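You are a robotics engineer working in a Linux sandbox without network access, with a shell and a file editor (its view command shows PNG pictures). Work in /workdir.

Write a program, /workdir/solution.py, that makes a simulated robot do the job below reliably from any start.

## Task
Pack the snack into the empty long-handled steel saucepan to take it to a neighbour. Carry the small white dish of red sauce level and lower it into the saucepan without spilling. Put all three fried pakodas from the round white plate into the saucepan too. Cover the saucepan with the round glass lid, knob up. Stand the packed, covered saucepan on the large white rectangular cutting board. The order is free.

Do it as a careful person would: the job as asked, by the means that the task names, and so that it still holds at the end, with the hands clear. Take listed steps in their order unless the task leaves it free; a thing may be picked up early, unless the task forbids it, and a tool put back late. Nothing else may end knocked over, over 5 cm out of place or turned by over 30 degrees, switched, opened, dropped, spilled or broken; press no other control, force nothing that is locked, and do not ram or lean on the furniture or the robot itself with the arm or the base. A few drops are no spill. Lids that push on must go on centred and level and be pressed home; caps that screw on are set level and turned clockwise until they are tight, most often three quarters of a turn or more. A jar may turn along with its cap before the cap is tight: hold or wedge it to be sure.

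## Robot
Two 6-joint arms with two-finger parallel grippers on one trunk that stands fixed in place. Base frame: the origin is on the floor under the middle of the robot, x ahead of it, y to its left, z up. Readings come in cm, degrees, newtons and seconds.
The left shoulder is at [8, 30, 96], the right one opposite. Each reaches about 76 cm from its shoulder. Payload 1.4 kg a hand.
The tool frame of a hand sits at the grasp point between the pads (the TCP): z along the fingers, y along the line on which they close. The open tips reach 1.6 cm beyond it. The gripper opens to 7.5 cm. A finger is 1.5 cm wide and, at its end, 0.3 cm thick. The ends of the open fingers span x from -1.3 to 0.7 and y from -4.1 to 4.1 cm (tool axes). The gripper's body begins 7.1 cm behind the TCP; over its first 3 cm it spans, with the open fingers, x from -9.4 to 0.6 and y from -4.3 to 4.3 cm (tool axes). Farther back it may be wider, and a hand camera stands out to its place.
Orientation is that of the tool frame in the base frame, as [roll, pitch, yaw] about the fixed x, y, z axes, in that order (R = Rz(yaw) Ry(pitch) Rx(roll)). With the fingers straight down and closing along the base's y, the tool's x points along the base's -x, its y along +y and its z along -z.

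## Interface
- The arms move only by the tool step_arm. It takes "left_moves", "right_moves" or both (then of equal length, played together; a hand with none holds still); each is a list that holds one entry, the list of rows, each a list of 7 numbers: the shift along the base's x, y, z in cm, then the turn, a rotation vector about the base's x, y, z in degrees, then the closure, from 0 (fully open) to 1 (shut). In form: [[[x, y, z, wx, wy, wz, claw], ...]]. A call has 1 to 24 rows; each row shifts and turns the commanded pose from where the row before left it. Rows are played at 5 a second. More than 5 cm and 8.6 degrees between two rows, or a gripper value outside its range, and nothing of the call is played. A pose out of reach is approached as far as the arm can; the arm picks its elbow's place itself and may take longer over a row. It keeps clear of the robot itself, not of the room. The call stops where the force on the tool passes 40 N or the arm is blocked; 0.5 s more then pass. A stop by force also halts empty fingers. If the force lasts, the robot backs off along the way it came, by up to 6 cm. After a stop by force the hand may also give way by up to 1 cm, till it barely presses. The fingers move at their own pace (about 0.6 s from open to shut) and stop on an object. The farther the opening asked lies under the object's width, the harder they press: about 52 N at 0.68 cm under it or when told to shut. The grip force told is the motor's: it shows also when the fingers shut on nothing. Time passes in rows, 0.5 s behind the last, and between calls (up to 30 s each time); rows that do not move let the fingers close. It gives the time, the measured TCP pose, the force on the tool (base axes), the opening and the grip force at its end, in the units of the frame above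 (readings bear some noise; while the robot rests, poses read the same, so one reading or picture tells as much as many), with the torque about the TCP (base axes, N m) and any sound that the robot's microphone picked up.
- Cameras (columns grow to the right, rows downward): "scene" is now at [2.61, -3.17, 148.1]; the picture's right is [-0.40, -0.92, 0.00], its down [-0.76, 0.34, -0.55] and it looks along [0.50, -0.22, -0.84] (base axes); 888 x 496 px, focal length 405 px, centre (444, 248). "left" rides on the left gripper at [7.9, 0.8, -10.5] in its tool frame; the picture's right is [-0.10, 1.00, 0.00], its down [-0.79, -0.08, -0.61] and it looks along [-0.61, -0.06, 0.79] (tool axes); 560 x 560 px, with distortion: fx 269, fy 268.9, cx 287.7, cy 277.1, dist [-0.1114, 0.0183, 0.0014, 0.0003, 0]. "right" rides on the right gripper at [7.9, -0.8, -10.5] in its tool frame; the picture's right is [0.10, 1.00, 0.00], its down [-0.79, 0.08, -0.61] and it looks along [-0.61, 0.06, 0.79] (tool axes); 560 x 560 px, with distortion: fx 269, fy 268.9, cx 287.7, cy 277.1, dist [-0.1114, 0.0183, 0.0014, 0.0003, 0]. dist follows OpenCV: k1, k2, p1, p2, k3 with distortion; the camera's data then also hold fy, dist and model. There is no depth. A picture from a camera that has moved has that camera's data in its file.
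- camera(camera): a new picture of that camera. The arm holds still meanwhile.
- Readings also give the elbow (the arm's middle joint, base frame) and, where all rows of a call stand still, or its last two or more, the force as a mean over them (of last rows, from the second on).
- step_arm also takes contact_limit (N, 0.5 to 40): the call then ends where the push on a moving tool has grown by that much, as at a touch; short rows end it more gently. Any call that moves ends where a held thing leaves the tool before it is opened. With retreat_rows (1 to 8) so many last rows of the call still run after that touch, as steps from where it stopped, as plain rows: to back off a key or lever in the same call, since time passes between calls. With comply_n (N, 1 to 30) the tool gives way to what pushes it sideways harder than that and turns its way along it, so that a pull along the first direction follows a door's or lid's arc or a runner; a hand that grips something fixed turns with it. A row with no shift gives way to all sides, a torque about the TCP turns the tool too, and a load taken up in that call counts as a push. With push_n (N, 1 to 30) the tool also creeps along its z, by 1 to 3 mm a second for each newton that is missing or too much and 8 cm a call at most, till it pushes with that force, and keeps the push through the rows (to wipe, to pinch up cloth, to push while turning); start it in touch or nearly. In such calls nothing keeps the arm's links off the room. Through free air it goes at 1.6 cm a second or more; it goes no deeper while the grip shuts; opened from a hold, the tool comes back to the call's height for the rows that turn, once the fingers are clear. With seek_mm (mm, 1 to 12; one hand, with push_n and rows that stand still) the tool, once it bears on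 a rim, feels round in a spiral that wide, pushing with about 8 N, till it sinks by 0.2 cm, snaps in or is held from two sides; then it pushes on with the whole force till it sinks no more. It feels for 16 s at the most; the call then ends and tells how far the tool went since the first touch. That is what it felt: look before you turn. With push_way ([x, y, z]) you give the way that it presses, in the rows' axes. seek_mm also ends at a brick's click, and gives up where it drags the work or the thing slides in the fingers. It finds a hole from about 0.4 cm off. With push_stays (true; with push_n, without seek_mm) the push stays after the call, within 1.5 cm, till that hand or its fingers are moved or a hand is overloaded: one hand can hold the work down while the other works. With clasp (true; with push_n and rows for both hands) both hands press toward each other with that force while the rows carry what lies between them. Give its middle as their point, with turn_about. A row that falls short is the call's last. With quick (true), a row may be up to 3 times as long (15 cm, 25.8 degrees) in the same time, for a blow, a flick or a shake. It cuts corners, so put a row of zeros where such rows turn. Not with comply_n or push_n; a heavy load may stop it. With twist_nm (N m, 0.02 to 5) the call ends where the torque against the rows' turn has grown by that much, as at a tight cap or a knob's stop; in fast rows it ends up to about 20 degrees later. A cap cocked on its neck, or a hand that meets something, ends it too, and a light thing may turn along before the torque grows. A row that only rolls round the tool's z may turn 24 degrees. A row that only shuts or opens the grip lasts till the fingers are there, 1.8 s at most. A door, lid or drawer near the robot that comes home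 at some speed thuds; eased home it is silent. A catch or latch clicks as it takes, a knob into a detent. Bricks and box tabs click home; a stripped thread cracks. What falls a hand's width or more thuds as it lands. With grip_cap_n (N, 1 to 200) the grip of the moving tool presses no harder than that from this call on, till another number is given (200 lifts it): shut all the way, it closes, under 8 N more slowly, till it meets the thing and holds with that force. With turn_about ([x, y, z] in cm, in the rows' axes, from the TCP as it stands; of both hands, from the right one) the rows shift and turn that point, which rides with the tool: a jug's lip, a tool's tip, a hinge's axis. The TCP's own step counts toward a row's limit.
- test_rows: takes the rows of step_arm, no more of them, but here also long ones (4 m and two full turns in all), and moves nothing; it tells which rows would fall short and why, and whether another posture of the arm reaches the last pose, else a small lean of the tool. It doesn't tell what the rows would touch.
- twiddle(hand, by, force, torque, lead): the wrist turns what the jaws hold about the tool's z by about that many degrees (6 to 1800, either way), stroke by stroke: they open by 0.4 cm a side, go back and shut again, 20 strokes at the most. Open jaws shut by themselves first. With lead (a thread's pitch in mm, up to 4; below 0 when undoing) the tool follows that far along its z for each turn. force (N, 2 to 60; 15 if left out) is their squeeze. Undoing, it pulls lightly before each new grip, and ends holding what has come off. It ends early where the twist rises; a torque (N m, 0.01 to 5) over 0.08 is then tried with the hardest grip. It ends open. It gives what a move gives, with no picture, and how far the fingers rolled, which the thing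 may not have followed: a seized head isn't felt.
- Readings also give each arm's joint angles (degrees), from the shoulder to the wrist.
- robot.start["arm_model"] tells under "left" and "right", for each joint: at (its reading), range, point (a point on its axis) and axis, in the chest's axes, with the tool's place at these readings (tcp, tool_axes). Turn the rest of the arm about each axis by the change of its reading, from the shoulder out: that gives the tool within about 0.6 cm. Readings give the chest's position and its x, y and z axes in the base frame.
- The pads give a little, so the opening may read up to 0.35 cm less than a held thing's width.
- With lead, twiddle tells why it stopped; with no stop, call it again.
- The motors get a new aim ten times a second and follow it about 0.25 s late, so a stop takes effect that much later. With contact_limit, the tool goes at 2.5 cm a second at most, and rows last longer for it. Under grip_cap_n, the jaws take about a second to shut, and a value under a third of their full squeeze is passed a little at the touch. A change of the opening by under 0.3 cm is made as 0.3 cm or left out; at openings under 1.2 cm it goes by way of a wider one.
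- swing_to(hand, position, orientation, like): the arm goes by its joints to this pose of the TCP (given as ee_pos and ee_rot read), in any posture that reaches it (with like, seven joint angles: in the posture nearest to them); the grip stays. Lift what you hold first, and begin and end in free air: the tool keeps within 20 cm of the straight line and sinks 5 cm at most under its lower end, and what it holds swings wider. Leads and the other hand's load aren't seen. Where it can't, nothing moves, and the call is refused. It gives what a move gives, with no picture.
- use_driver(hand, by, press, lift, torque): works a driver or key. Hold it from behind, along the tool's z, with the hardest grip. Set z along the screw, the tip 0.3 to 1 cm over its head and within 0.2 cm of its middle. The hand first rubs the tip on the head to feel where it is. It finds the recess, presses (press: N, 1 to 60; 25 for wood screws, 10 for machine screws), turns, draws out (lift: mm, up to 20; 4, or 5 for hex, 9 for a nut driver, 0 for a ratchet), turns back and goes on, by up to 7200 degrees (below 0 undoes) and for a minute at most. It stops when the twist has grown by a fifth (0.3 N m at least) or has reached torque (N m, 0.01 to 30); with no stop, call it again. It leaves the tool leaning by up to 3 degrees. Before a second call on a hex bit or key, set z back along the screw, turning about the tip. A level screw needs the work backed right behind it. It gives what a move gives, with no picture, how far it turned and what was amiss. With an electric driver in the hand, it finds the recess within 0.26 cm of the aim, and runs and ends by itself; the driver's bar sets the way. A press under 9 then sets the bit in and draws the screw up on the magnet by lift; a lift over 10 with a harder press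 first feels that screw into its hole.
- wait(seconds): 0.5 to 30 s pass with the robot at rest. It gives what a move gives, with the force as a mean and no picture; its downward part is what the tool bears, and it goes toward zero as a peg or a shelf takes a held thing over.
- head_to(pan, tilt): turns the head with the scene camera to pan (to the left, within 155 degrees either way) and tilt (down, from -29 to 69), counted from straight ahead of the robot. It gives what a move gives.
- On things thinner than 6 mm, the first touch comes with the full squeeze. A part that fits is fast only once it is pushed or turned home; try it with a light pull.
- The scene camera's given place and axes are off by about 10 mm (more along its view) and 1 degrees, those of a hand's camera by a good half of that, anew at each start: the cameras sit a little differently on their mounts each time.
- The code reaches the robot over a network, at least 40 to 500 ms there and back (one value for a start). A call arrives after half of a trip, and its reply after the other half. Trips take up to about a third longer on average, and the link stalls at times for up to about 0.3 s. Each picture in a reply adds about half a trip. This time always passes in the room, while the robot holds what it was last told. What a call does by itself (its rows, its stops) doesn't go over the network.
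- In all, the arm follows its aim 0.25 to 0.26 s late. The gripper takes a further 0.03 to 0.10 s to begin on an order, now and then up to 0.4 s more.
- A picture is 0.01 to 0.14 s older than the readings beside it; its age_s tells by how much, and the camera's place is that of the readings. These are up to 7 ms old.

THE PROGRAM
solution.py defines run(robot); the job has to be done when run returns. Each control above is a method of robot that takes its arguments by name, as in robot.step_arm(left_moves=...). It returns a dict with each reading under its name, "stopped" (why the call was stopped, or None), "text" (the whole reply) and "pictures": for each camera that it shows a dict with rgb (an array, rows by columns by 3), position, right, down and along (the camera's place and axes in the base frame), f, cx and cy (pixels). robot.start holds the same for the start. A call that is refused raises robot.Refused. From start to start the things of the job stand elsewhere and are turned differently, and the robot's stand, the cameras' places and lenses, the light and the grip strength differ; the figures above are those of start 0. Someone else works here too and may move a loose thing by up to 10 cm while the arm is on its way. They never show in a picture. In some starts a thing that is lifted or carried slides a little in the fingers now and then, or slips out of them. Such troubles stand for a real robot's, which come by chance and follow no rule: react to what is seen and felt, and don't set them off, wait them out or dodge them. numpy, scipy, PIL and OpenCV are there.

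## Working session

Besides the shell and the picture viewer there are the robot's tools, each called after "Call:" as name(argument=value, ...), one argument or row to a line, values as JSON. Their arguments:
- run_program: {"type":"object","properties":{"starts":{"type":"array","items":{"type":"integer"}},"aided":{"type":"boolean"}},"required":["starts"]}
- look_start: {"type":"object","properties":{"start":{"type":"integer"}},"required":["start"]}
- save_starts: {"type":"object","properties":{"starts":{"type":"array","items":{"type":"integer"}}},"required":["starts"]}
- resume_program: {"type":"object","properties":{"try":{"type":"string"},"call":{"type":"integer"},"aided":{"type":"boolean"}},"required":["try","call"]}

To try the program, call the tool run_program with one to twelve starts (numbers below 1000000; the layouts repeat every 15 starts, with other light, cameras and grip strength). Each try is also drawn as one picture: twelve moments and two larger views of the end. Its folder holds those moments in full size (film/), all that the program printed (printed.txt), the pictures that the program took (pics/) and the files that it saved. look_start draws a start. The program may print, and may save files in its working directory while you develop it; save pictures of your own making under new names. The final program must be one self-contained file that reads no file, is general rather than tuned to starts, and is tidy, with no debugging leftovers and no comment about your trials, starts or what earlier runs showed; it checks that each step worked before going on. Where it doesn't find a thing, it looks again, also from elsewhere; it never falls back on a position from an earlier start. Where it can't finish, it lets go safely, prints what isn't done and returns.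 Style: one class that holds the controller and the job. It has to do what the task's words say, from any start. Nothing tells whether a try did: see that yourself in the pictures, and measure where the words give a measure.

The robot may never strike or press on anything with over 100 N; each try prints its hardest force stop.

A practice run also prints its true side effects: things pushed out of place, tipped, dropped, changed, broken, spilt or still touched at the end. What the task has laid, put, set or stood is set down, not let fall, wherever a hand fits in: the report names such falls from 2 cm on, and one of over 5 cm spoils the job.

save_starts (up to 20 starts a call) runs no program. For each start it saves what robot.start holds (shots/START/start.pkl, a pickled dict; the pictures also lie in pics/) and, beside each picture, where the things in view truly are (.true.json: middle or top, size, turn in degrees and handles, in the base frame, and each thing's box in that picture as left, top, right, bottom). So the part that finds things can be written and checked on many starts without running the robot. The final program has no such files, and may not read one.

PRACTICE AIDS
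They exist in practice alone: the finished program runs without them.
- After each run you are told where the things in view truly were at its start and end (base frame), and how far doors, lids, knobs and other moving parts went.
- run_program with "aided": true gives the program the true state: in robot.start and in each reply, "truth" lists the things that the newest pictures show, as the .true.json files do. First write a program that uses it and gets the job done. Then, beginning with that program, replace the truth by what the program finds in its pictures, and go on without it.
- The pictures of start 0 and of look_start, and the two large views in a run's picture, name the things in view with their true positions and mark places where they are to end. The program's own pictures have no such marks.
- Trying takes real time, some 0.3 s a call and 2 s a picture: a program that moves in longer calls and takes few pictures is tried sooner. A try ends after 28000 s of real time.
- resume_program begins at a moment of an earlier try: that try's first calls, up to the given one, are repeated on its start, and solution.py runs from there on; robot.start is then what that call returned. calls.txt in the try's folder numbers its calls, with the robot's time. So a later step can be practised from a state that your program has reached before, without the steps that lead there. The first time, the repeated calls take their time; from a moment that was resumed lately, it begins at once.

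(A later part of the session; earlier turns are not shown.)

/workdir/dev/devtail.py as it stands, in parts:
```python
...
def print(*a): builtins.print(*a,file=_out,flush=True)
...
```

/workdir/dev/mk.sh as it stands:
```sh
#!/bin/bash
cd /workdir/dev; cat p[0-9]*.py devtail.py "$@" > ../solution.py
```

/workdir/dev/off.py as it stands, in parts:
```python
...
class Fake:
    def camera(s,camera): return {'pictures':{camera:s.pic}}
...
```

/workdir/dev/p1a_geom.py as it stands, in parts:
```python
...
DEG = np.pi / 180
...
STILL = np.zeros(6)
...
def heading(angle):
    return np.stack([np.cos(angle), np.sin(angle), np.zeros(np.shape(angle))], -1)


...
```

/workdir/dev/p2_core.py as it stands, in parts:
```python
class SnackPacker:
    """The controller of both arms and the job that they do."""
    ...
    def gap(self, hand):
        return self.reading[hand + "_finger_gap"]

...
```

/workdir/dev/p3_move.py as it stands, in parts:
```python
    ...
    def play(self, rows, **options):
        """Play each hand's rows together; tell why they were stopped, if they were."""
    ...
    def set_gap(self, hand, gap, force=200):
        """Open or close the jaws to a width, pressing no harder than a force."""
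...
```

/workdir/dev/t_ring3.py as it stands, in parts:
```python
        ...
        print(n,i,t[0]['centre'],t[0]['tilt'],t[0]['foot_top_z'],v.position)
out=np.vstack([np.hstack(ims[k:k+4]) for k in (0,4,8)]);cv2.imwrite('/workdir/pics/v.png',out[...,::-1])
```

Call:
run_program(
  starts=[60,61,62,63,64,65,66,67,68,69,71,72],
  aided=false,
)

```text
start 60: the program ran to its end; ended at 384 s after 159 calls; force stops 0; side effects: none; picture: runs/028_start60/film.png
truly, at the start (base frame, cm): dip dish middle [62.0, 4.0, 88.5], turned -90.0 degrees; saucepan middle [37.2, -6.0, 91.9], turned 172.0 degrees; pakoda middle [49.0, 25.3, 88.9], turned -90.0 degrees; pakoda middle [49.0, 17.3, 88.8], turned -90.0 degrees; pakoda middle [55.5, 21.3, 88.9], turned -90.0 degrees; saucepan lid middle [45.6, -46.4, 89.9], turned -20.0 degrees; board top [72.0, -25.1, 88.1], turned -90.0 degrees; side plate middle [51.5, 21.3, 88.0], turned -90.0 degrees; top drawer middle [60.2, -17.0, 75.2], slid to 0.0 (shut 0.0, open 47.5); plastic board middle [72.0, -25.1, 87.5], turned -90.0 degrees; second drawer middle [60.2, -17.0, 61.4], slid to 0.0 (shut 0.0, open 47.5)
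truly, at the end (base frame, cm): dip dish middle [62.0, 4.0, 88.5], turned -90.0 degrees; saucepan middle [38.3, -5.5, 91.9], turned -154.0 degrees; pakoda middle [47.6, 3.1, 88.8], turned -70.0 degrees; pakoda middle [46.9, -1.5, 88.9], turned 138.0 degrees; pakoda middle [55.5, 21.3, 88.9], turned -90.0 degrees; saucepan lid middle [45.6, -46.4, 89.9], turned -20.0 degrees; board top [72.0, -25.1, 88.1], turned -90.0 degrees
truly, parts that move: top drawer slides from 0 (shut) to 475 (open) mm: 0 at the start, 0 to 0 on the way, 0 at the end; second drawer slides from 0 (shut) to 475 (open) mm: 0 at the start, 0 to 0 on the way, 0 at the end; kitchen scale tare button slides from 0 (shut) to 2 (open) mm: -0 at the start, -0 to -0 on the way, -0 at the end
Setback: there is no way to carry the dish to its place
Setback: there is no way to carry the dish to its place
Setback: there is no way to carry the dish to its place
Setback: there is no way to carry the dish to its place
Setback: there is no way to carry the dish to its place
Setback: there is no way to carry the dish to its place
Setback: there is no way to carry the dish to its place
Setback: there is no way to carry the dish to its place
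Setback: there is no way to carry the dish to its place
Setback: there is no way to carry the dish to its place
Setback: there is no way to carry the dish to its place
Setback: there is no way to carry the dish to its place
Setback: there is no way to carry the dish to its place
Setback: there is no way to carry the dish to its place
Setback: there is no way to carry the dish to its place
Setback: there is no way to carry the dish to its place
Not done: putting the pakodas into the saucepan; lowering the dish into the saucepan; standing the saucepan on the board; covering the saucepan

start 61: the program ran to its end; ended at 443 s after 226 calls; force stops 0; side effects: none; picture: runs/028_start61/film.png
truly, at the start (base frame, cm): dip dish middle [62.0, -1.0, 88.5], turned -90.0 degrees; saucepan middle [37.7, -16.5, 91.9], turned -175.0 degrees; pakoda middle [49.0, 20.3, 88.9], turned -90.0 degrees; pakoda middle [49.0, 12.3, 88.8], turned -90.0 degrees; pakoda middle [55.5, 16.3, 88.9], turned -90.0 degrees; saucepan lid middle [44.5, -49.5, 89.9], turned 65.0 degrees; board top [72.0, -30.1, 88.1], turned -90.0 degrees; side plate middle [51.5, 16.3, 88.0], turned -90.0 degrees; top drawer middle [60.2, -22.0, 75.2], slid to 0.0 (shut 0.0, open 47.5); second drawer middle [60.2, -22.0, 61.4], slid to 0.0 (shut 0.0, open 47.5); plastic board middle [72.0, -30.1, 87.5], turned -90.0 degrees
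truly, at the end (base frame, cm): dip dish middle [69.9, -33.4, 90.1], turned 121.0 degrees; saucepan middle [64.9, -23.8, 93.0], turned 129.0 degrees; pakoda middle [75.6, -31.4, 89.9], turned -131.0 degrees; pakoda middle [66.7, -25.0, 89.8], turned 91.0 degrees; pakoda middle [64.9, -29.1, 89.8], turned -69.0 degrees; saucepan lid middle [70.2, -30.2, 99.7], turned 81.0 degrees; board top [72.0, -30.1, 88.1], turned -90.0 degrees
truly, parts that move: top drawer slides from 0 (shut) to 475 (open) mm: 0 at the start, 0 to 0 on the way, 0 at the end; second drawer slides from 0 (shut) to 475 (open) mm: 0 at the start, 0 to 0 on the way, 0 at the end; kitchen scale tare button slides from 0 (shut) to 2 (open) mm: -0 at the start, -0 to -0 on the way, -0 at the end
The job is done.

start 62: the program ran to its end; ended at 527 s after 257 calls; force stops 0; side effects: none; picture: runs/028_start62/film.png
truly, at the start (base frame, cm): dip dish middle [67.0, 9.0, 88.5], turned -90.0 degrees; saucepan middle [48.5, -5.3, 91.9], turned -101.0 degrees; pakoda middle [54.0, 30.3, 88.9], turned -90.0 degrees; pakoda middle [54.0, 22.3, 88.8], turned -90.0 degrees; pakoda middle [60.5, 26.3, 88.9], turned -90.0 degrees; saucepan lid middle [51.0, -45.1, 89.9], turned -86.0 degrees; board top [77.0, -20.1, 88.1], turned -90.0 degrees; side plate middle [56.5, 26.3, 88.0], turned -90.0 degrees; top drawer middle [65.2, -12.0, 75.2], slid to 0.0 (shut 0.0, open 47.5); plastic board middle [77.0, -20.1, 87.5], turned -90.0 degrees; second drawer middle [65.2, -12.0, 61.4], slid to 0.0 (shut 0.0, open 47.5)
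truly, at the end (base frame, cm): dip dish middle [73.7, -24.2, 90.1], turned -84.0 degrees; saucepan middle [74.8, -34.5, 93.0], turned -71.0 degrees; pakoda middle [69.4, -31.7, 89.9], turned 13.0 degrees; pakoda middle [73.7, -32.0, 89.8], turned -96.0 degrees; pakoda middle [76.6, -30.2, 89.8], turned -100.0 degrees; saucepan lid middle [72.0, -26.6, 99.6], turned -88.0 degrees; board top [77.0, -20.1, 88.1], turned -90.0 degrees
truly, parts that move: top drawer slides from 0 (shut) to 475 (open) mm: 0 at the start, 0 to 0 on the way, 0 at the end; second drawer slides from 0 (shut) to 475 (open) mm: 0 at the start, 0 to 0 on the way, 0 at the end; kitchen scale tare button slides from 0 (shut) to 2 (open) mm: -0 at the start, -0 to -0 on the way, -0 at the end; third drawer slides from 0 (shut) to 475 (open) mm: 0 at the start, 0 to 0 on the way, 0 at the end
Setback: the saucepan doesn't stand on the board
Setback: the saucepan doesn't stand on the board
Setback: the saucepan doesn't stand on the board
The job is done.

start 63: the program ran to its end; ended at 502 s after 220 calls; force stops 0; side effects: none; picture: runs/028_start63/film.png
truly, at the start (base frame, cm): dip dish middle [62.0, 4.0, 88.5], turned -90.0 degrees; saucepan middle [36.6, -9.9, 91.9], turned -163.0 degrees; pakoda middle [49.0, 25.3, 88.9], turned -90.0 degrees; pakoda middle [49.0, 17.3, 88.8], turned -90.0 degrees; pakoda middle [55.5, 21.3, 88.9], turned -90.0 degrees; saucepan lid middle [44.2, -48.5, 89.9], turned 84.0 degrees; board top [72.0, -25.1, 88.1], turned -90.0 degrees; side plate middle [51.5, 21.3, 88.0], turned -90.0 degrees; top drawer middle [60.2, -17.0, 75.2], slid to 0.0 (shut 0.0, open 47.5); plastic board middle [72.0, -25.1, 87.5], turned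 -90.0 degrees; second drawer middle [60.2, -17.0, 61.4], slid to 0.0 (shut 0.0, open 47.5)
truly, at the end (base frame, cm): dip dish middle [70.6, -26.3, 90.1], turned -102.0 degrees; saucepan middle [64.4, -36.2, 93.0], turned -127.0 degrees; pakoda middle [64.7, -33.3, 89.9], turned 28.0 degrees; pakoda middle [68.9, -34.6, 89.8], turned -72.0 degrees; pakoda middle [71.2, -32.5, 89.8], turned -118.0 degrees; saucepan lid middle [69.6, -29.6, 99.7], turned 107.0 degrees; board top [72.0, -25.1, 88.1], turned -90.0 degrees
truly, parts that move: top drawer slides from 0 (shut) to 475 (open) mm: 0 at the start, 0 to 0 on the way, 0 at the end; second drawer slides from 0 (shut) to 475 (open) mm: 0 at the start, 0 to 0 on the way, 0 at the end; tap spout turns from 0 (shut) to 60 (open) degrees: 0 at the start, 0 to 0 on the way, 0 at the end; kitchen scale tare button slides from 0 (shut) to 2 (open) mm: -0 at the start, -0 to -0 on the way, -0 at the end; tap lever turns from 0 (shut) to 40 (open) degrees: 0 at the start, 0 to 0 on the way, 0 at the end
Setback: the pakoda isn't where it was
The job is done.

start 64: the program ran to its end; ended at 414 s after 203 calls; force stops 0; side effects: none; picture: runs/028_start64/film.png
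truly, at the start (base frame, cm): dip dish middle [57.0, -1.0, 88.5], turned -90.0 degrees; saucepan middle [50.3, -10.0, 91.9], turned 0.0 degrees; pakoda middle [44.0, 20.3, 88.9], turned -90.0 degrees; pakoda middle [44.0, 12.3, 88.8], turned -90.0 degrees; pakoda middle [50.5, 16.3, 88.9], turned -90.0 degrees; saucepan lid middle [39.6, -44.8, 89.9], turned 26.0 degrees; board top [67.0, -30.1, 88.1], turned -90.0 degrees; side plate middle [46.5, 16.3, 88.0], turned -90.0 degrees
truly, at the end (base frame, cm): dip dish middle [63.1, -38.6, 90.1], turned -170.0 degrees; saucepan middle [68.8, -44.4, 93.0], turned -68.0 degrees; pakoda middle [71.6, -34.1, 89.9], turned -77.0 degrees; pakoda middle [68.3, -31.0, 89.8], turned -84.0 degrees; pakoda middle [68.7, -34.9, 89.8], turned -108.0 degrees; saucepan lid middle [65.6, -36.7, 99.6], turned 58.0 degrees; board top [67.0, -30.1, 88.1], turned -90.0 degrees
truly, parts that move: top drawer slides from 0 (shut) to 475 (open) mm: 0 at the start, 0 to 0 on the way, 0 at the end; kitchen scale tare button slides from 0 (shut) to 2 (open) mm: -0 at the start, -0 to -0 on the way, -0 at the end; second drawer slides from 0 (shut) to 475 (open) mm: 0 at the start, 0 to 0 on the way, 0 at the end
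Setback: the pakoda isn't where it was
The job is done.

start 65: the program ran to its end; ended at 448 s after 242 calls; force stops 0; side effects: none; picture: runs/028_start65/film.png
truly, at the start (base frame, cm): dip dish middle [62.0, 4.0, 88.5], turned -90.0 degrees; saucepan middle [55.3, -5.0, 91.9], turned 0.0 degrees; pakoda middle [49.0, 25.3, 88.9], turned -90.0 degrees; pakoda middle [49.0, 17.3, 88.8], turned -90.0 degrees; pakoda middle [55.5, 21.3, 88.9], turned -90.0 degrees; saucepan lid middle [43.8, -36.3, 89.9], turned -167.0 degrees; board top [72.0, -25.1, 88.1], turned -90.0 degrees; side plate middle [51.5, 21.3, 88.0], turned -90.0 degrees; top drawer middle [60.2, -17.0, 75.2], slid to 0.0 (shut 0.0, open 47.5); plastic board middle [72.0, -25.1, 87.5], turned -90.0 degrees; second drawer middle [60.2, -17.0, 61.4], slid to 0.0 (shut 0.0, open 47.5)
truly, at the end (base frame, cm): dip dish middle [72.2, -31.1, 90.1], turned -137.0 degrees; saucepan middle [71.8, -39.1, 93.0], turned -70.0 degrees; pakoda middle [63.6, -28.3, 89.9], turned -20.0 degrees; pakoda middle [63.4, -31.8, 89.8], turned -139.0 degrees; pakoda middle [66.1, -35.8, 89.8], turned 24.0 degrees; saucepan lid middle [69.0, -31.4, 99.7], turned -151.0 degrees; board top [72.0, -25.1, 88.1], turned -90.0 degrees
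truly, parts that move: top drawer slides from 0 (shut) to 475 (open) mm: 0 at the start, 0 to 0 on the way, 0 at the end; second drawer slides from 0 (shut) to 475 (open) mm: 0 at the start, 0 to 0 on the way, 0 at the end; kitchen scale tare button slides from 0 (shut) to 2 (open) mm: -0 at the start, -0 to -0 on the way, -0 at the end
Setback: the fingers missed the pakoda
The job is done.

start 66: the program ran to its end; ended at 421 s after 224 calls; force stops 0; side effects: none; picture: runs/028_start66/film.png
truly, at the start (base frame, cm): dip dish middle [57.0, -1.0, 88.5], turned -90.0 degrees; saucepan middle [50.3, -10.0, 91.9], turned 0.0 degrees; pakoda middle [44.0, 20.3, 88.9], turned -90.0 degrees; pakoda middle [44.0, 12.3, 88.8], turned -90.0 degrees; pakoda middle [50.5, 16.3, 88.9], turned -90.0 degrees; saucepan lid middle [41.7, -55.3, 89.9], turned 13.0 degrees; board top [67.0, -30.1, 88.1], turned -90.0 degrees; side plate middle [46.5, 16.3, 88.0], turned -90.0 degrees; top drawer middle [55.2, -22.0, 75.2], slid to 0.0 (shut 0.0, open 47.5); plastic board middle [67.0, -30.1, 87.5], turned -90.0 degrees; second drawer middle [55.2, -22.0, 61.4], slid to 0.0 (shut 0.0, open 47.5)
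truly, at the end (base frame, cm): dip dish middle [66.6, -33.6, 90.1], turned -129.0 degrees; saucepan middle [66.9, -43.0, 93.0], turned -69.0 degrees; pakoda middle [60.2, -33.8, 89.9], turned -38.0 degrees; pakoda middle [59.8, -38.6, 89.8], turned -130.0 degrees; pakoda middle [63.2, -38.5, 89.8], turned -177.0 degrees; saucepan lid middle [64.0, -35.2, 99.6], turned 13.0 degrees; board top [67.0, -30.1, 88.1], turned -90.0 degrees
truly, parts that move: top drawer slides from 0 (shut) to 475 (open) mm: 0 at the start, 0 to 0 on the way, 0 at the end; second drawer slides from 0 (shut) to 475 (open) mm: 0 at the start, 0 to 0 on the way, 0 at the end; kitchen scale tare button slides from 0 (shut) to 2 (open) mm: -0 at the start, -0 to -0 on the way, -0 at the end
Setback: there is no way to carry the dish to its place
The job is done.

start 67: the program ran to its end; ended at 614 s after 321 calls; force stops 0; side effects: pakoda on the floor; pakoda on the floor; dip dish broken; spilled 23 ml or g; something was spilt; picture: runs/028_start67/film.png
truly, at the start (base frame, cm): dip dish middle [62.0, -1.0, 88.5], turned -90.0 degrees; saucepan middle [55.3, -10.0, 91.9], turned 0.0 degrees; pakoda middle [49.0, 20.3, 88.9], turned -90.0 degrees; pakoda middle [49.0, 12.3, 88.8], turned -90.0 degrees; pakoda middle [55.5, 16.3, 88.9], turned -90.0 degrees; saucepan lid middle [45.0, -50.6, 89.9], turned -109.0 degrees; board top [72.0, -30.1, 88.1], turned -90.0 degrees; side plate middle [51.5, 16.3, 88.0], turned -90.0 degrees; top drawer middle [60.2, -22.0, 75.2], slid to 0.0 (shut 0.0, open 47.5); second drawer middle [60.2, -22.0, 61.4], slid to 0.0 (shut 0.0, open 47.5); plastic board middle [72.0, -30.1, 87.5], turned -90.0 degrees
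truly, at the end (base frame, cm): dip dish middle [826.2, -1290.8, -5999.7], turned 59.0 degrees; saucepan middle [19.2, -29.3, 4.9], turned 68.0 degrees; pakoda middle [42.9, -32.7, 1.1], turned 40.0 degrees; pakoda middle [39.8, -30.1, 1.4], turned 41.0 degrees; pakoda middle [19.2, -32.6, 1.7], turned -60.0 degrees; saucepan lid middle [40.4, -58.1, 89.9], turned -135.0 degrees; board top [72.0, -30.1, 88.1], turned -90.0 degrees
truly, parts that move: top drawer slides from 0 (shut) to 475 (open) mm: 0 at the start, 0 to 0 on the way, 0 at the end; second drawer slides from 0 (shut) to 475 (open) mm: 0 at the start, 0 to 0 on the way, 0 at the end; kitchen scale tare button slides from 0 (shut) to 2 (open) mm: -0 at the start, -0 to -0 on the way, -0 at the end
Setback: the pakoda slipped out of the fingers
Setback: the pakoda slipped out of the fingers
Setback: the pan slipped out of the fingers
Setback: nowhere in view: pan
Setback: nowhere in view: pan
Setback: nowhere in view: pan
Setback: nowhere in view: pan
Setback: nowhere in view: pan
Setback: nowhere in view: pan
Setback: nowhere in view: pan
Setback: nowhere in view: pan
Setback: nowhere in view: pan
Setback: nowhere in view: pan
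Setback: nowhere in view: pan
Setback: nowhere in view: pan
Setback: nowhere in view: pan
Not done: standing the saucepan on the board; covering the saucepan

start 68: the program ran to its end; ended at 399 s after 209 calls; force stops 0; side effects: none; picture: runs/028_start68/film.png
truly, at the start (base frame, cm): dip dish middle [68.4, 10.1, 88.5], turned -82.0 degrees; saucepan middle [55.3, -5.0, 91.9], turned 0.0 degrees; pakoda middle [49.0, 25.3, 88.9], turned -90.0 degrees; pakoda middle [49.0, 17.3, 88.8], turned -90.0 degrees; pakoda middle [55.5, 21.3, 88.9], turned -90.0 degrees; saucepan lid middle [45.7, -47.8, 89.9], turned 4.0 degrees; board top [72.0, -25.1, 88.1], turned -90.0 degrees; side plate middle [51.5, 21.3, 88.0], turned -90.0 degrees; top drawer middle [60.2, -17.0, 75.2], slid to 0.0 (shut 0.0, open 47.5); plastic board middle [72.0, -25.1, 87.5], turned -90.0 degrees; second drawer middle [60.2, -17.0, 61.4], slid to 0.0 (shut 0.0, open 47.5)
truly, at the end (base frame, cm): dip dish middle [71.5, -32.2, 90.1], turned -49.0 degrees; saucepan middle [73.9, -37.2, 93.0], turned -59.0 degrees; pakoda middle [73.4, -24.9, 89.9], turned -62.0 degrees; pakoda middle [65.5, -28.9, 89.8], turned 141.0 degrees; pakoda middle [65.7, -33.8, 89.8], turned -126.0 degrees; saucepan lid middle [69.7, -30.1, 99.7], turned 12.0 degrees; board top [72.0, -25.1, 88.1], turned -90.0 degrees
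truly, parts that move: top drawer slides from 0 (shut) to 475 (open) mm: 0 at the start, 0 to 0 on the way, 0 at the end; second drawer slides from 0 (shut) to 475 (open) mm: 0 at the start, 0 to 0 on the way, 0 at the end; kitchen scale tare button slides from 0 (shut) to 2 (open) mm: -0 at the start, -0 to -0 on the way, -0 at the end
The job is done.

start 69: the program ran to its end; ended at 474 s after 222 calls; force stops 0; side effects: none; picture: runs/028_start69/film.png
truly, at the start (base frame, cm): dip dish middle [62.0, 4.0, 88.5], turned -90.0 degrees; saucepan middle [38.2, -8.6, 91.9], turned 178.0 degrees; pakoda middle [49.0, 25.3, 88.9], turned -90.0 degrees; pakoda middle [49.0, 17.3, 88.8], turned -90.0 degrees; pakoda middle [55.5, 21.3, 88.9], turned -90.0 degrees; saucepan lid middle [45.6, -34.1, 89.9], turned -104.0 degrees; board top [72.0, -25.1, 88.1], turned -90.0 degrees; side plate middle [51.5, 21.3, 88.0], turned -90.0 degrees; top drawer middle [60.2, -17.0, 75.2], slid to 0.0 (shut 0.0, open 47.5); plastic board middle [72.0, -25.1, 87.5], turned -90.0 degrees; second drawer middle [60.2, -17.0, 61.4], slid to 0.0 (shut 0.0, open 47.5)
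truly, at the end (base frame, cm): dip dish middle [70.9, -26.5, 90.1], turned -110.0 degrees; saucepan middle [64.0, -36.1, 93.0], turned -123.0 degrees; pakoda middle [62.8, -31.1, 89.9], turned 23.0 degrees; pakoda middle [65.5, -33.5, 89.8], turned -89.0 degrees; pakoda middle [70.6, -33.4, 89.8], turned 84.0 degrees; saucepan lid middle [68.6, -29.1, 99.6], turned -88.0 degrees; board top [72.0, -25.1, 88.1], turned -90.0 degrees
truly, parts that move: top drawer slides from 0 (shut) to 475 (open) mm: 0 at the start, 0 to 0 on the way, 0 at the end; second drawer slides from 0 (shut) to 475 (open) mm: 0 at the start, 0 to 0 on the way, 0 at the end; kitchen scale tare button slides from 0 (shut) to 2 (open) mm: -0 at the start, -0 to -0 on the way, -0 at the end
The job is done.

start 71: the program ran to its end; ended at 433 s after 223 calls; force stops 1, the hardest at 40 N; side effects: none; picture: runs/028_start71/film.png
truly, at the start (base frame, cm): dip dish middle [62.0, 14.0, 88.5], turned -90.0 degrees; saucepan middle [55.3, 5.0, 91.9], turned 0.0 degrees; pakoda middle [49.0, 35.3, 88.9], turned -90.0 degrees; pakoda middle [49.0, 27.3, 88.8], turned -90.0 degrees; pakoda middle [55.5, 31.3, 88.9], turned -90.0 degrees; saucepan lid middle [48.5, -41.4, 89.9], turned 2.0 degrees; board top [72.0, -15.1, 88.1], turned -90.0 degrees; side plate middle [51.5, 31.3, 88.0], turned -90.0 degrees; top drawer middle [60.2, -7.0, 75.2], slid to 0.0 (shut 0.0, open 47.5); plastic board middle [72.0, -15.1, 87.5], turned -90.0 degrees
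truly, at the end (base frame, cm): dip dish middle [71.2, -24.7, 90.1], turned 134.0 degrees; saucepan middle [72.9, -29.4, 93.0], turned -74.0 degrees; pakoda middle [69.8, -18.4, 89.9], turned -86.0 degrees; pakoda middle [73.0, -18.0, 89.8], turned -114.0 degrees; pakoda middle [64.3, -21.5, 89.8], turned 114.0 degrees; saucepan lid middle [70.7, -21.5, 99.6], turned 11.0 degrees; board top [72.0, -15.1, 88.1], turned -90.0 degrees; side plate middle [51.5, 31.3, 88.0], turned -90.0 degrees
truly, parts that move: top drawer slides from 0 (shut) to 475 (open) mm: 0 at the start, 0 to 0 on the way, 0 at the end; kitchen scale tare button slides from 0 (shut) to 2 (open) mm: -0 at the start, -0 to -0 on the way, -0 at the end; second drawer slides from 0 (shut) to 475 (open) mm: 0 at the start, 0 to 0 on the way, 0 at the end
Setback: there is no way to carry the dish to its place
Setback: there is no way to carry the dish to its place
The job is done.

start 72: the program ran to its end; ended at 670 s after 343 calls; force stops 0; side effects: none; picture: runs/028_start72/film.png
truly, at the start (base frame, cm): dip dish middle [62.0, -1.0, 88.5], turned -90.0 degrees; saucepan middle [36.6, -10.0, 91.9], turned -168.0 degrees; pakoda middle [49.0, 20.3, 88.9], turned -90.0 degrees; pakoda middle [49.0, 12.3, 88.8], turned -90.0 degrees; pakoda middle [55.5, 16.3, 88.9], turned -90.0 degrees; saucepan lid middle [48.1, -43.3, 89.9], turned 175.0 degrees; board top [72.0, -30.1, 88.1], turned -90.0 degrees; side plate middle [51.5, 16.3, 88.0], turned -90.0 degrees; top drawer middle [60.2, -22.0, 75.2], slid to 0.0 (shut 0.0, open 47.5); second drawer middle [60.2, -22.0, 61.4], slid to 0.0 (shut 0.0, open 47.5); plastic board middle [72.0, -30.1, 87.5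], turned -90.0 degrees
truly, at the end (base frame, cm): dip dish middle [70.1, -32.4, 90.1], turned 149.0 degrees; saucepan middle [63.3, -23.4, 93.0], turned 130.0 degrees; pakoda middle [68.1, -25.6, 89.7], turned 95.0 degrees; pakoda middle [63.8, -27.0, 89.8], turned 173.0 degrees; pakoda middle [63.2, -30.6, 89.8], turned -43.0 degrees; saucepan lid middle [68.6, -29.7, 99.6], turned -169.0 degrees; board top [72.0, -30.1, 88.1], turned -90.0 degrees
truly, parts that move: top drawer slides from 0 (shut) to 475 (open) mm: 0 at the start, 0 to 0 on the way, 0 at the end; second drawer slides from 0 (shut) to 475 (open) mm: 0 at the start, 0 to 0 on the way, 0 at the end; kitchen scale tare button slides from 0 (shut) to 2 (open) mm: -0 at the start, -0 to -0 on the way, -0 at the end
Setback: the pakoda slipped out of the fingers
Setback: the fingers missed the pakoda
Setback: the pakoda slipped out of the fingers
Setback: the dish slipped out of the fingers
Setback: the lid slipped out of the fingers
The job is done.
```

```bash
cd /workdir/runs/028_start67; ls; ls film; ls pics | grep png | tail -80 | head -30 | tr '\n' ' '; sed -n '225,262p' calls.txt | tr '\n' ';'; head -c 600 printed.txt
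```

```text
calls.txt
film
film.png
pics
printed.txt
solution.py
00_0s.png
01_108s.png
02_328s.png
03_486s.png
04_509s.png
05_532s.png
06_555s.png
07_567s.png
08_579s.png
09_590s.png
10_605s.png
11_614s.png
085_left.png 089_left.png 100_left.png 113_left.png 116_left.png 119_left.png 128_left.png 132_left.png 141_scene.png 143_left.png 145_left.png 149_left.png 157_left.png 169_left.png 171_left.png 174_left.png 184_left.png 195_left.png 198_left.png 201_left.png 213_left.png 219_left.png 222_left.png 230_left.png 240_left.png 244_right.png 247_right.png 251_scene.png 256_scene.png 258_scene.png 225 474.5 s camera;226 477.2 s head_to;227 477.5 s camera;228 480.1 s head_to;229 480.3 s camera;230 483.0 s head_to;231 483.3 s camera;232 486.2 s head_to;233 486.5 s camera;234 488.9 s head_to;235 489.1 s camera;236 491.6 s head_to;237 491.9 s camera;238 494.5 s head_to;239 494.8 s camera;240 497.6 s head_to;241 497.9 s camera;242 500.4 s head_to;243 500.7 s camera;244 503.2 s head_to;245 503.5 s camera;246 506.1 s head_to;247 506.3 s camera;248 509.1 s head_to;249 509.4 s camera;250 512.1 s head_to;251 512.4 s camera;252 514.9 s head_to;253 515.2 s camera;254 517.8 s head_to;255 518.0 s camera;256 520.8 s head_to;257 521.0 s camera;258 523.6 s head_to;259 523.9 s camera;260 526.3 s head_to;261 526.6 s camera;262 529.0 s head_to;Setback: the pakoda slipped out of the fingers
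Setback: the pakoda slipped out of the fingers
Setback: the pan slipped out of the fingers
Setback: nowhere in view: pan
Setback: nowhere in view: pan
Setback: nowhere in view: pan
Setback: nowhere in view: pan
Setback: nowhere in view: pan
Setback: nowhere in view: pan
Setback: nowhere in view: pan
Setback: nowhere in view: pan
Setback: nowhere in view: pan
Setback: nowhere in view: pan
Setback: nowhere in view: pan
Setback: nowhere in view: pan
Setback: nowhere in view: pan
Not done: standing the saucepan on the board; covering the saucepan
```

View /workdir/runs/028_start67/film.png

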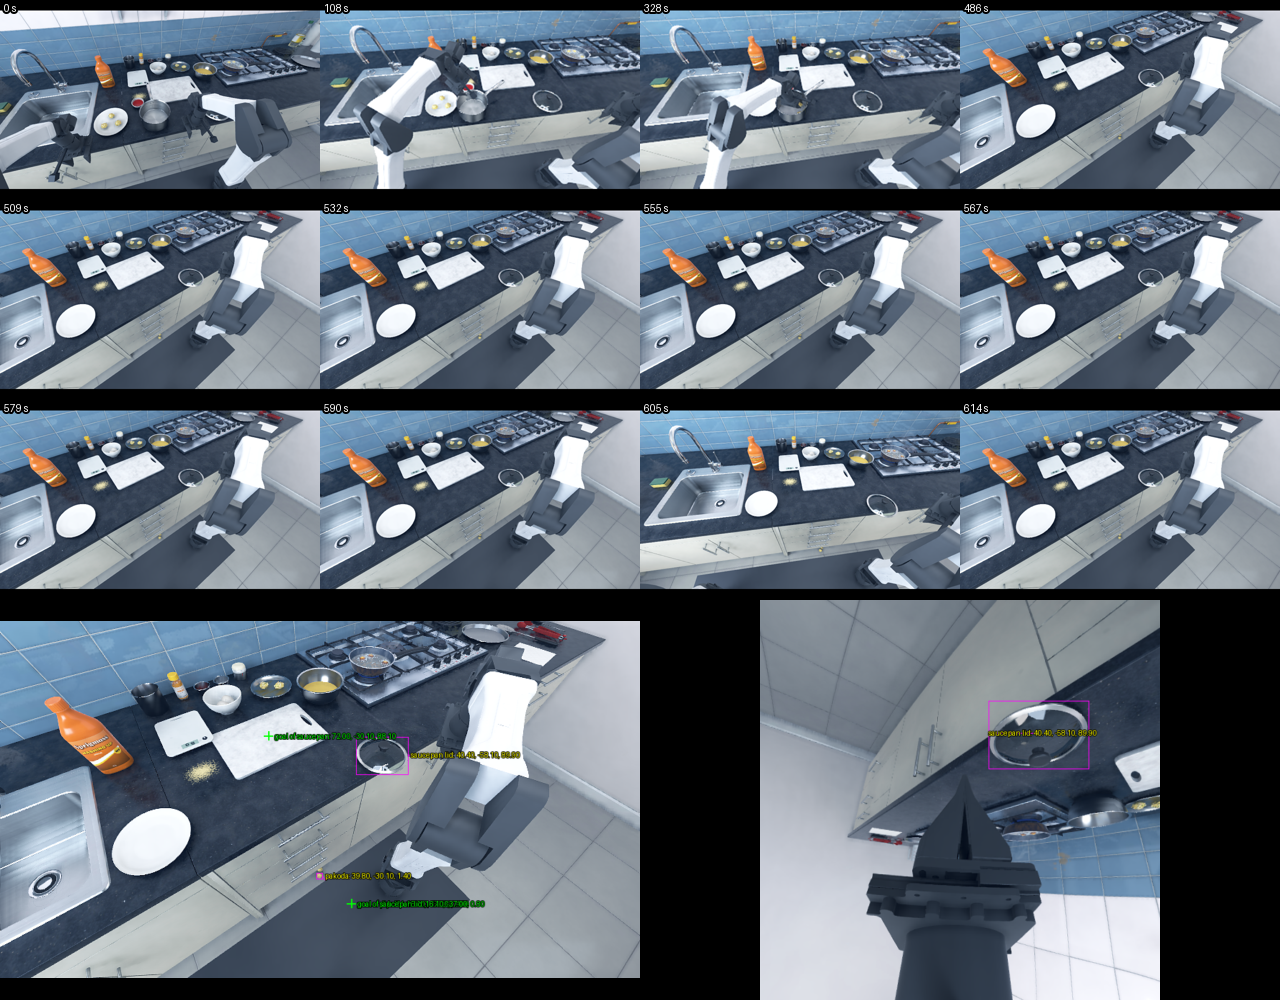

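```bash
cd /workdir/runs/028_start67; sed -n '195,226p' calls.txt | tr '\n' ';'; echo; ls pics | grep png | tr '\n' ' ' | cut -c500-1100; cat pics/251_scene.json | head -c 1500
```

```text
195 402.4 s camera;196 405.8 s step_arm;197 407.0 s step_arm;198 409.0 s step_arm;199 410.6 s step_arm;200 412.2 s step_arm;201 413.8 s step_arm;202 417.2 s step_arm;203 419.1 s step_arm;204 419.4 s camera;205 424.9 s step_arm;206 432.4 s step_arm;207 432.7 s camera;208 437.0 s step_arm;209 438.2 s step_arm;210 438.4 s camera;211 441.1 s step_arm;212 442.7 s step_arm;213 444.3 s step_arm;214 444.6 s camera;215 455.5 s step_arm;216 458.9 s step_arm;217 463.6 s step_arm;218 465.6 s step_arm;219 465.9 s camera;220 468.5 s head_to;221 468.8 s camera;222 471.3 s head_to;223 471.6 s camera;224 474.3 s head_to;225 474.5 s camera;226 477.2 s head_to;
_left.png 157_left.png 169_left.png 171_left.png 174_left.png 184_left.png 195_left.png 198_left.png 201_left.png 213_left.png 219_left.png 222_left.png 230_left.png 240_left.png 244_right.png 247_right.png 251_scene.png 256_scene.png 258_scene.png 260_scene.png 262_scene.png 264_scene.png 266_scene.png 268_scene.png 270_scene.png 272_scene.png 274_scene.png 276_scene.png 278_scene.png 280_scene.png 282_scene.png 284_scene.png 286_scene.png 288_scene.png 290_scene.png 292_scene.png 294_scene.png 296_scene.png 298_scene.png 300_scene.png 302_scene.png 304_scene.png 306_scene.png 308_scene.png 31
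{"position": [3.76, -1.18, 148.77], "right": [-0.1388, -0.9903, -0.0001], "down": [-0.7794, 0.1093, -0.617], "along": [0.611, -0.0856, -0.787], "f": 332.0, "cx": 444.0, "cy": 248.0, "age_s": 0.042}
```

```bash
cd /workdir; cat > dev/sh2.py <<'E'
# sh2.py RUNDIR cols width name...   -> pics/v.png
import sys,cv2,numpy as np,glob
d,cols,w=sys.argv[1],int(sys.argv[2]),int(sys.argv[3]);ims=[]
d=glob.glob(f'/workdir/runs/*{d}')[-1]
for n in sys.argv[4:]:
    f=glob.glob(f'{d}/pics/{int(n):03d}_*.png')[0];im=cv2.imread(f)
    if 'scene' in f: im=im[:,196:692]
    else: im=im[::-1,::-1]
    im=cv2.resize(im,(w,w),interpolation=cv2.INTER_AREA).copy();cv2.putText(im,f.split('/')[-1][:-4],(5,16),0,.5,(0,255,255),1);ims.append(im)
while len(ims)%cols: ims.append(np.zeros_like(ims[0]))
cv2.imwrite('/workdir/pics/v.png',np.vstack([np.hstack(ims[i:i+cols]) for i in range(0,len(ims),cols)]))
E
python dev/sh2.py 028_start67 3 440 240 244 247 251 256 258
```

```text
(no output)
```

View /workdir/pics/v.png

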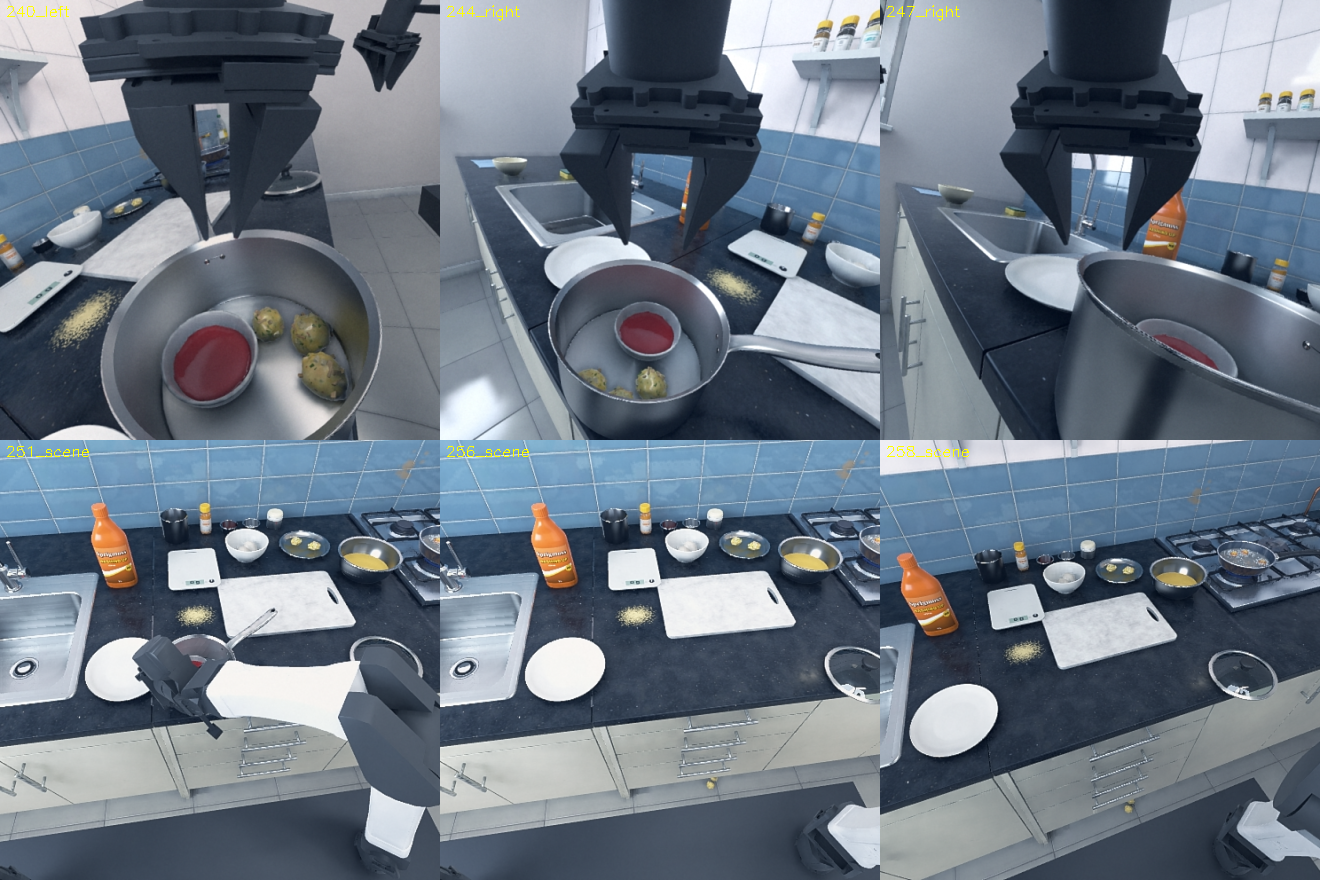

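```bash
cd /workdir/dev; cat > e15.py <<'E'
def run(robot):
    np.set_printoptions(precision=2,suppress=True,linewidth=200)
    b=SnackPacker(robot);h='right';b.claw[h]=1.0
    def show(tag,r):
        T={t['name']:t for t in r.get('truth') or []}
        out=[]
        for n in('saucepan','dip dish'):
            t=T.get(n)
            if t: out.append((n,np.array(t['centre'])-(8.3*heading(t['yaw']*DEG) if n=='saucepan' else 0),t['yaw'],t['tilt'],t['foot_top_z']))
        builtins.print(tag,r.get('time_s'),r.get('right_ee_pos'),r.get('right_ee_rot'),'gap',r.get('right_finger_gap'),r.get('right_grasp_force'),'F',r.get('right_contact_force'),r.get('right_moment'),r.get('stopped'),out)
    builtins.print(robot.start.get('text','')[:600]);show('start',robot.start)
    show('pic',robot.camera(camera='scene'));show('pic',robot.camera(camera='right'))
    b.play({h:[STILL]*3});show('still',b.reading)
    b.play({h:[np.r_[0,0,-.3,0,0,0],STILL]});show('ease',b.reading)
    b.set_gap(h,b.gap(h)+2.6);show('open',b.reading)
    b.play({h:[np.r_[0,0,1.14,0,0,0]]*5+[STILL]});show('up',b.reading)
    show('pic',robot.camera(camera='right'))
E
./mk.sh e15.py
```

```text
(no output)
```

Call:
resume_program(
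  try="028_start67",
  call=215,
  aided=true,
)

```text
start 67: the program ran to its end; ended at 464 s after 7 calls; force stops 0; side effects: none; picture: runs/029_start67/film.png
truly, at the start (base frame, cm): dip dish middle [62.0, -1.0, 88.5], turned -90.0 degrees; saucepan middle [55.3, -10.0, 91.9], turned 0.0 degrees; pakoda middle [49.0, 20.3, 88.9], turned -90.0 degrees; pakoda middle [49.0, 12.3, 88.8], turned -90.0 degrees; pakoda middle [55.5, 16.3, 88.9], turned -90.0 degrees; saucepan lid middle [45.0, -50.6, 89.9], turned -109.0 degrees; board top [72.0, -30.1, 88.1], turned -90.0 degrees; side plate middle [51.5, 16.3, 88.0], turned -90.0 degrees; top drawer middle [60.2, -22.0, 75.2], slid to 0.0 (shut 0.0, open 47.5); second drawer middle [60.2, -22.0, 61.4], slid to 0.0 (shut 0.0, open 47.5); plastic board middle [72.0, -30.1, 87.5], turned -90.0 degrees
truly, at the end (base frame, cm): dip dish middle [54.0, -7.6, 89.0], turned -139.0 degrees; saucepan middle [55.2, -13.3, 91.9], turned -55.0 degrees; pakoda middle [48.2, -8.7, 88.8], turned -33.0 degrees; pakoda middle [48.2, -12.3, 88.7], turned -152.0 degrees; pakoda middle [51.5, -12.6, 88.7], turned -56.0 degrees; side plate middle [51.5, 16.3, 88.0], turned -90.0 degrees; kitchen scale tare button middle [83.4, -9.4, 88.9], slid to -0.0 (shut 0.0, open 0.2); top drawer middle [60.2, -22.0, 75.2], slid to 0.0 (shut 0.0, open 47.5); plastic board middle [72.0, -30.1, 87.5], turned -90.0 degrees
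truly, parts that move: top drawer slides from 0 (shut) to 475 (open) mm: 0 at the start, 0 to 0 on the way, 0 at the end; second drawer slides from 0 (shut) to 475 (open) mm: 0 at the start, 0 to 0 on the way, 0 at the end; kitchen scale tare button slides from 0 (shut) to 2 (open) mm: -0 at the start, -0 to -0 on the way, -0 at the end
pos: [20.82, 54.79, 106.24]
left_ee_rot: [-179.0, 32.5, -122.2]
left_contact_force: [0.3, 0.1, 1.1]
left_moment: [-0.04, 0.01, 0.01]
left_finger_gap: 1.51
left_grasp_force: 0.1
left_joint angles: [-60.1, -14.1, 0.0, 101.1, 60.6, 87.8, -2.0]
left_elbow: [3.78, 26.18, 121.62]
right_ee_pos: [49.63, -2.06, 102.53]
right_ee_rot: [-160.8, 53.5, -134.3]
right_contact_force: [-1.3, -0.4, 0.5]
right_moment: [0.01, -0.07, -0.08]
right_finger_gap: 0.25
right_grasp_force: 58.5
right_joint angles: [36.9, 17.0, 0.0, 90.4, 17.7, 102.0, -5.4]
right_elbow: [13.79, -24.19, 121.29]
right jo
start 455.5 [49.63, -2.06, 102.53] [-160.8, 53.5, -134.3] gap 0.25 58.5 F [-1.3, -0.4, 0.5] [0.01, -0.07, -0.08] stopped in row 9 (right hand): the held thing left the tool; the commanded pose is now the measured one [('saucepan', array([51.6 , -7.77, 91.4 ]), -53.0, 23, [79.5, 103.4]), ('dip dish', array([54.5, -8.3, 90.5]), -134.0, 23, [87.2, 93.8])]
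pic None None None gap None None F None None None [('saucepan', array([51.6 , -7.77, 91.4 ]), -53.0, 23, [79.5, 103.4]), ('dip dish', array([54.5, -8.3, 90.5]), -134.0, 23, [87.2, 93.8])]
pic None None None gap None None F None None None [('saucepan', array([51.6 , -7.77, 91.4 ]), -53.0, 23, [79.5, 103.4]), ('dip dish', array([54.5, -8.3, 90.5]), -134.0, 23, [87.2, 93.8])]
still 457.9 [49.63, -2.06, 102.53] [-160.8, 53.5, -134.2] gap 0.26 57.9 F [-1.3, 1.1, 0.4] [-0.11, 0.03, -0.14] None [('saucepan', array([51.6 , -7.77, 91.4 ]), -53.0, 23, [79.5, 103.4]), ('dip dish', array([54.5, -8.3, 90.5]), -134.0, 23, [87.2, 93.8])]
ease 459.1 [49.66, -2.07, 102.55] [-160.6, 53.5, -134.1] gap 0.26 57.8 F [0.9, 2.5, 3.1] [-0.14, 0.02, -0.09] None [('saucepan', array([51.6 , -7.77, 91.4 ]), -53.0, 23, [79.5, 103.4]), ('dip dish', array([54.5, -8.3, 90.5]), -134.0, 23, [87.2, 93.8])]
open 461.5 [49.46, -1.99, 102.46] [-160.9, 53.2, -134.1] gap 2.86 0.0 F [0.0, 0.3, 0.2] [-0.01, 0.06, 0.05] None [('saucepan', array([50.44, -6.5 , 91.9 ]), -55.0, 0, [87.0, 96.7]), ('dip dish', array([54. , -7.6, 89. ]), -139.0, 0, [87.5, 90.5])]
up 463.5 [49.75, -2.12, 108.19] [-160.1, 54.3, -133.9] gap 2.86 0.1 F [-3.2, -2.1, -2.3] [0.03, -0.08, 0.02] None [('saucepan', array([50.44, -6.5 , 91.9 ]), -55.0, 0, [87.0, 96.7]), ('dip dish', array([54. , -7.6, 89. ]), -139.0, 0, [87.5, 90.5])]
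pic None None None gap None None F None None None [('saucepan', array([50.44, -6.5 , 91.9 ]), -55.0, 0, [87.0, 96.7]), ('dip dish', array([54. , -7.6, 89. ]), -139.0, 0, [87.5, 90.5])]
```

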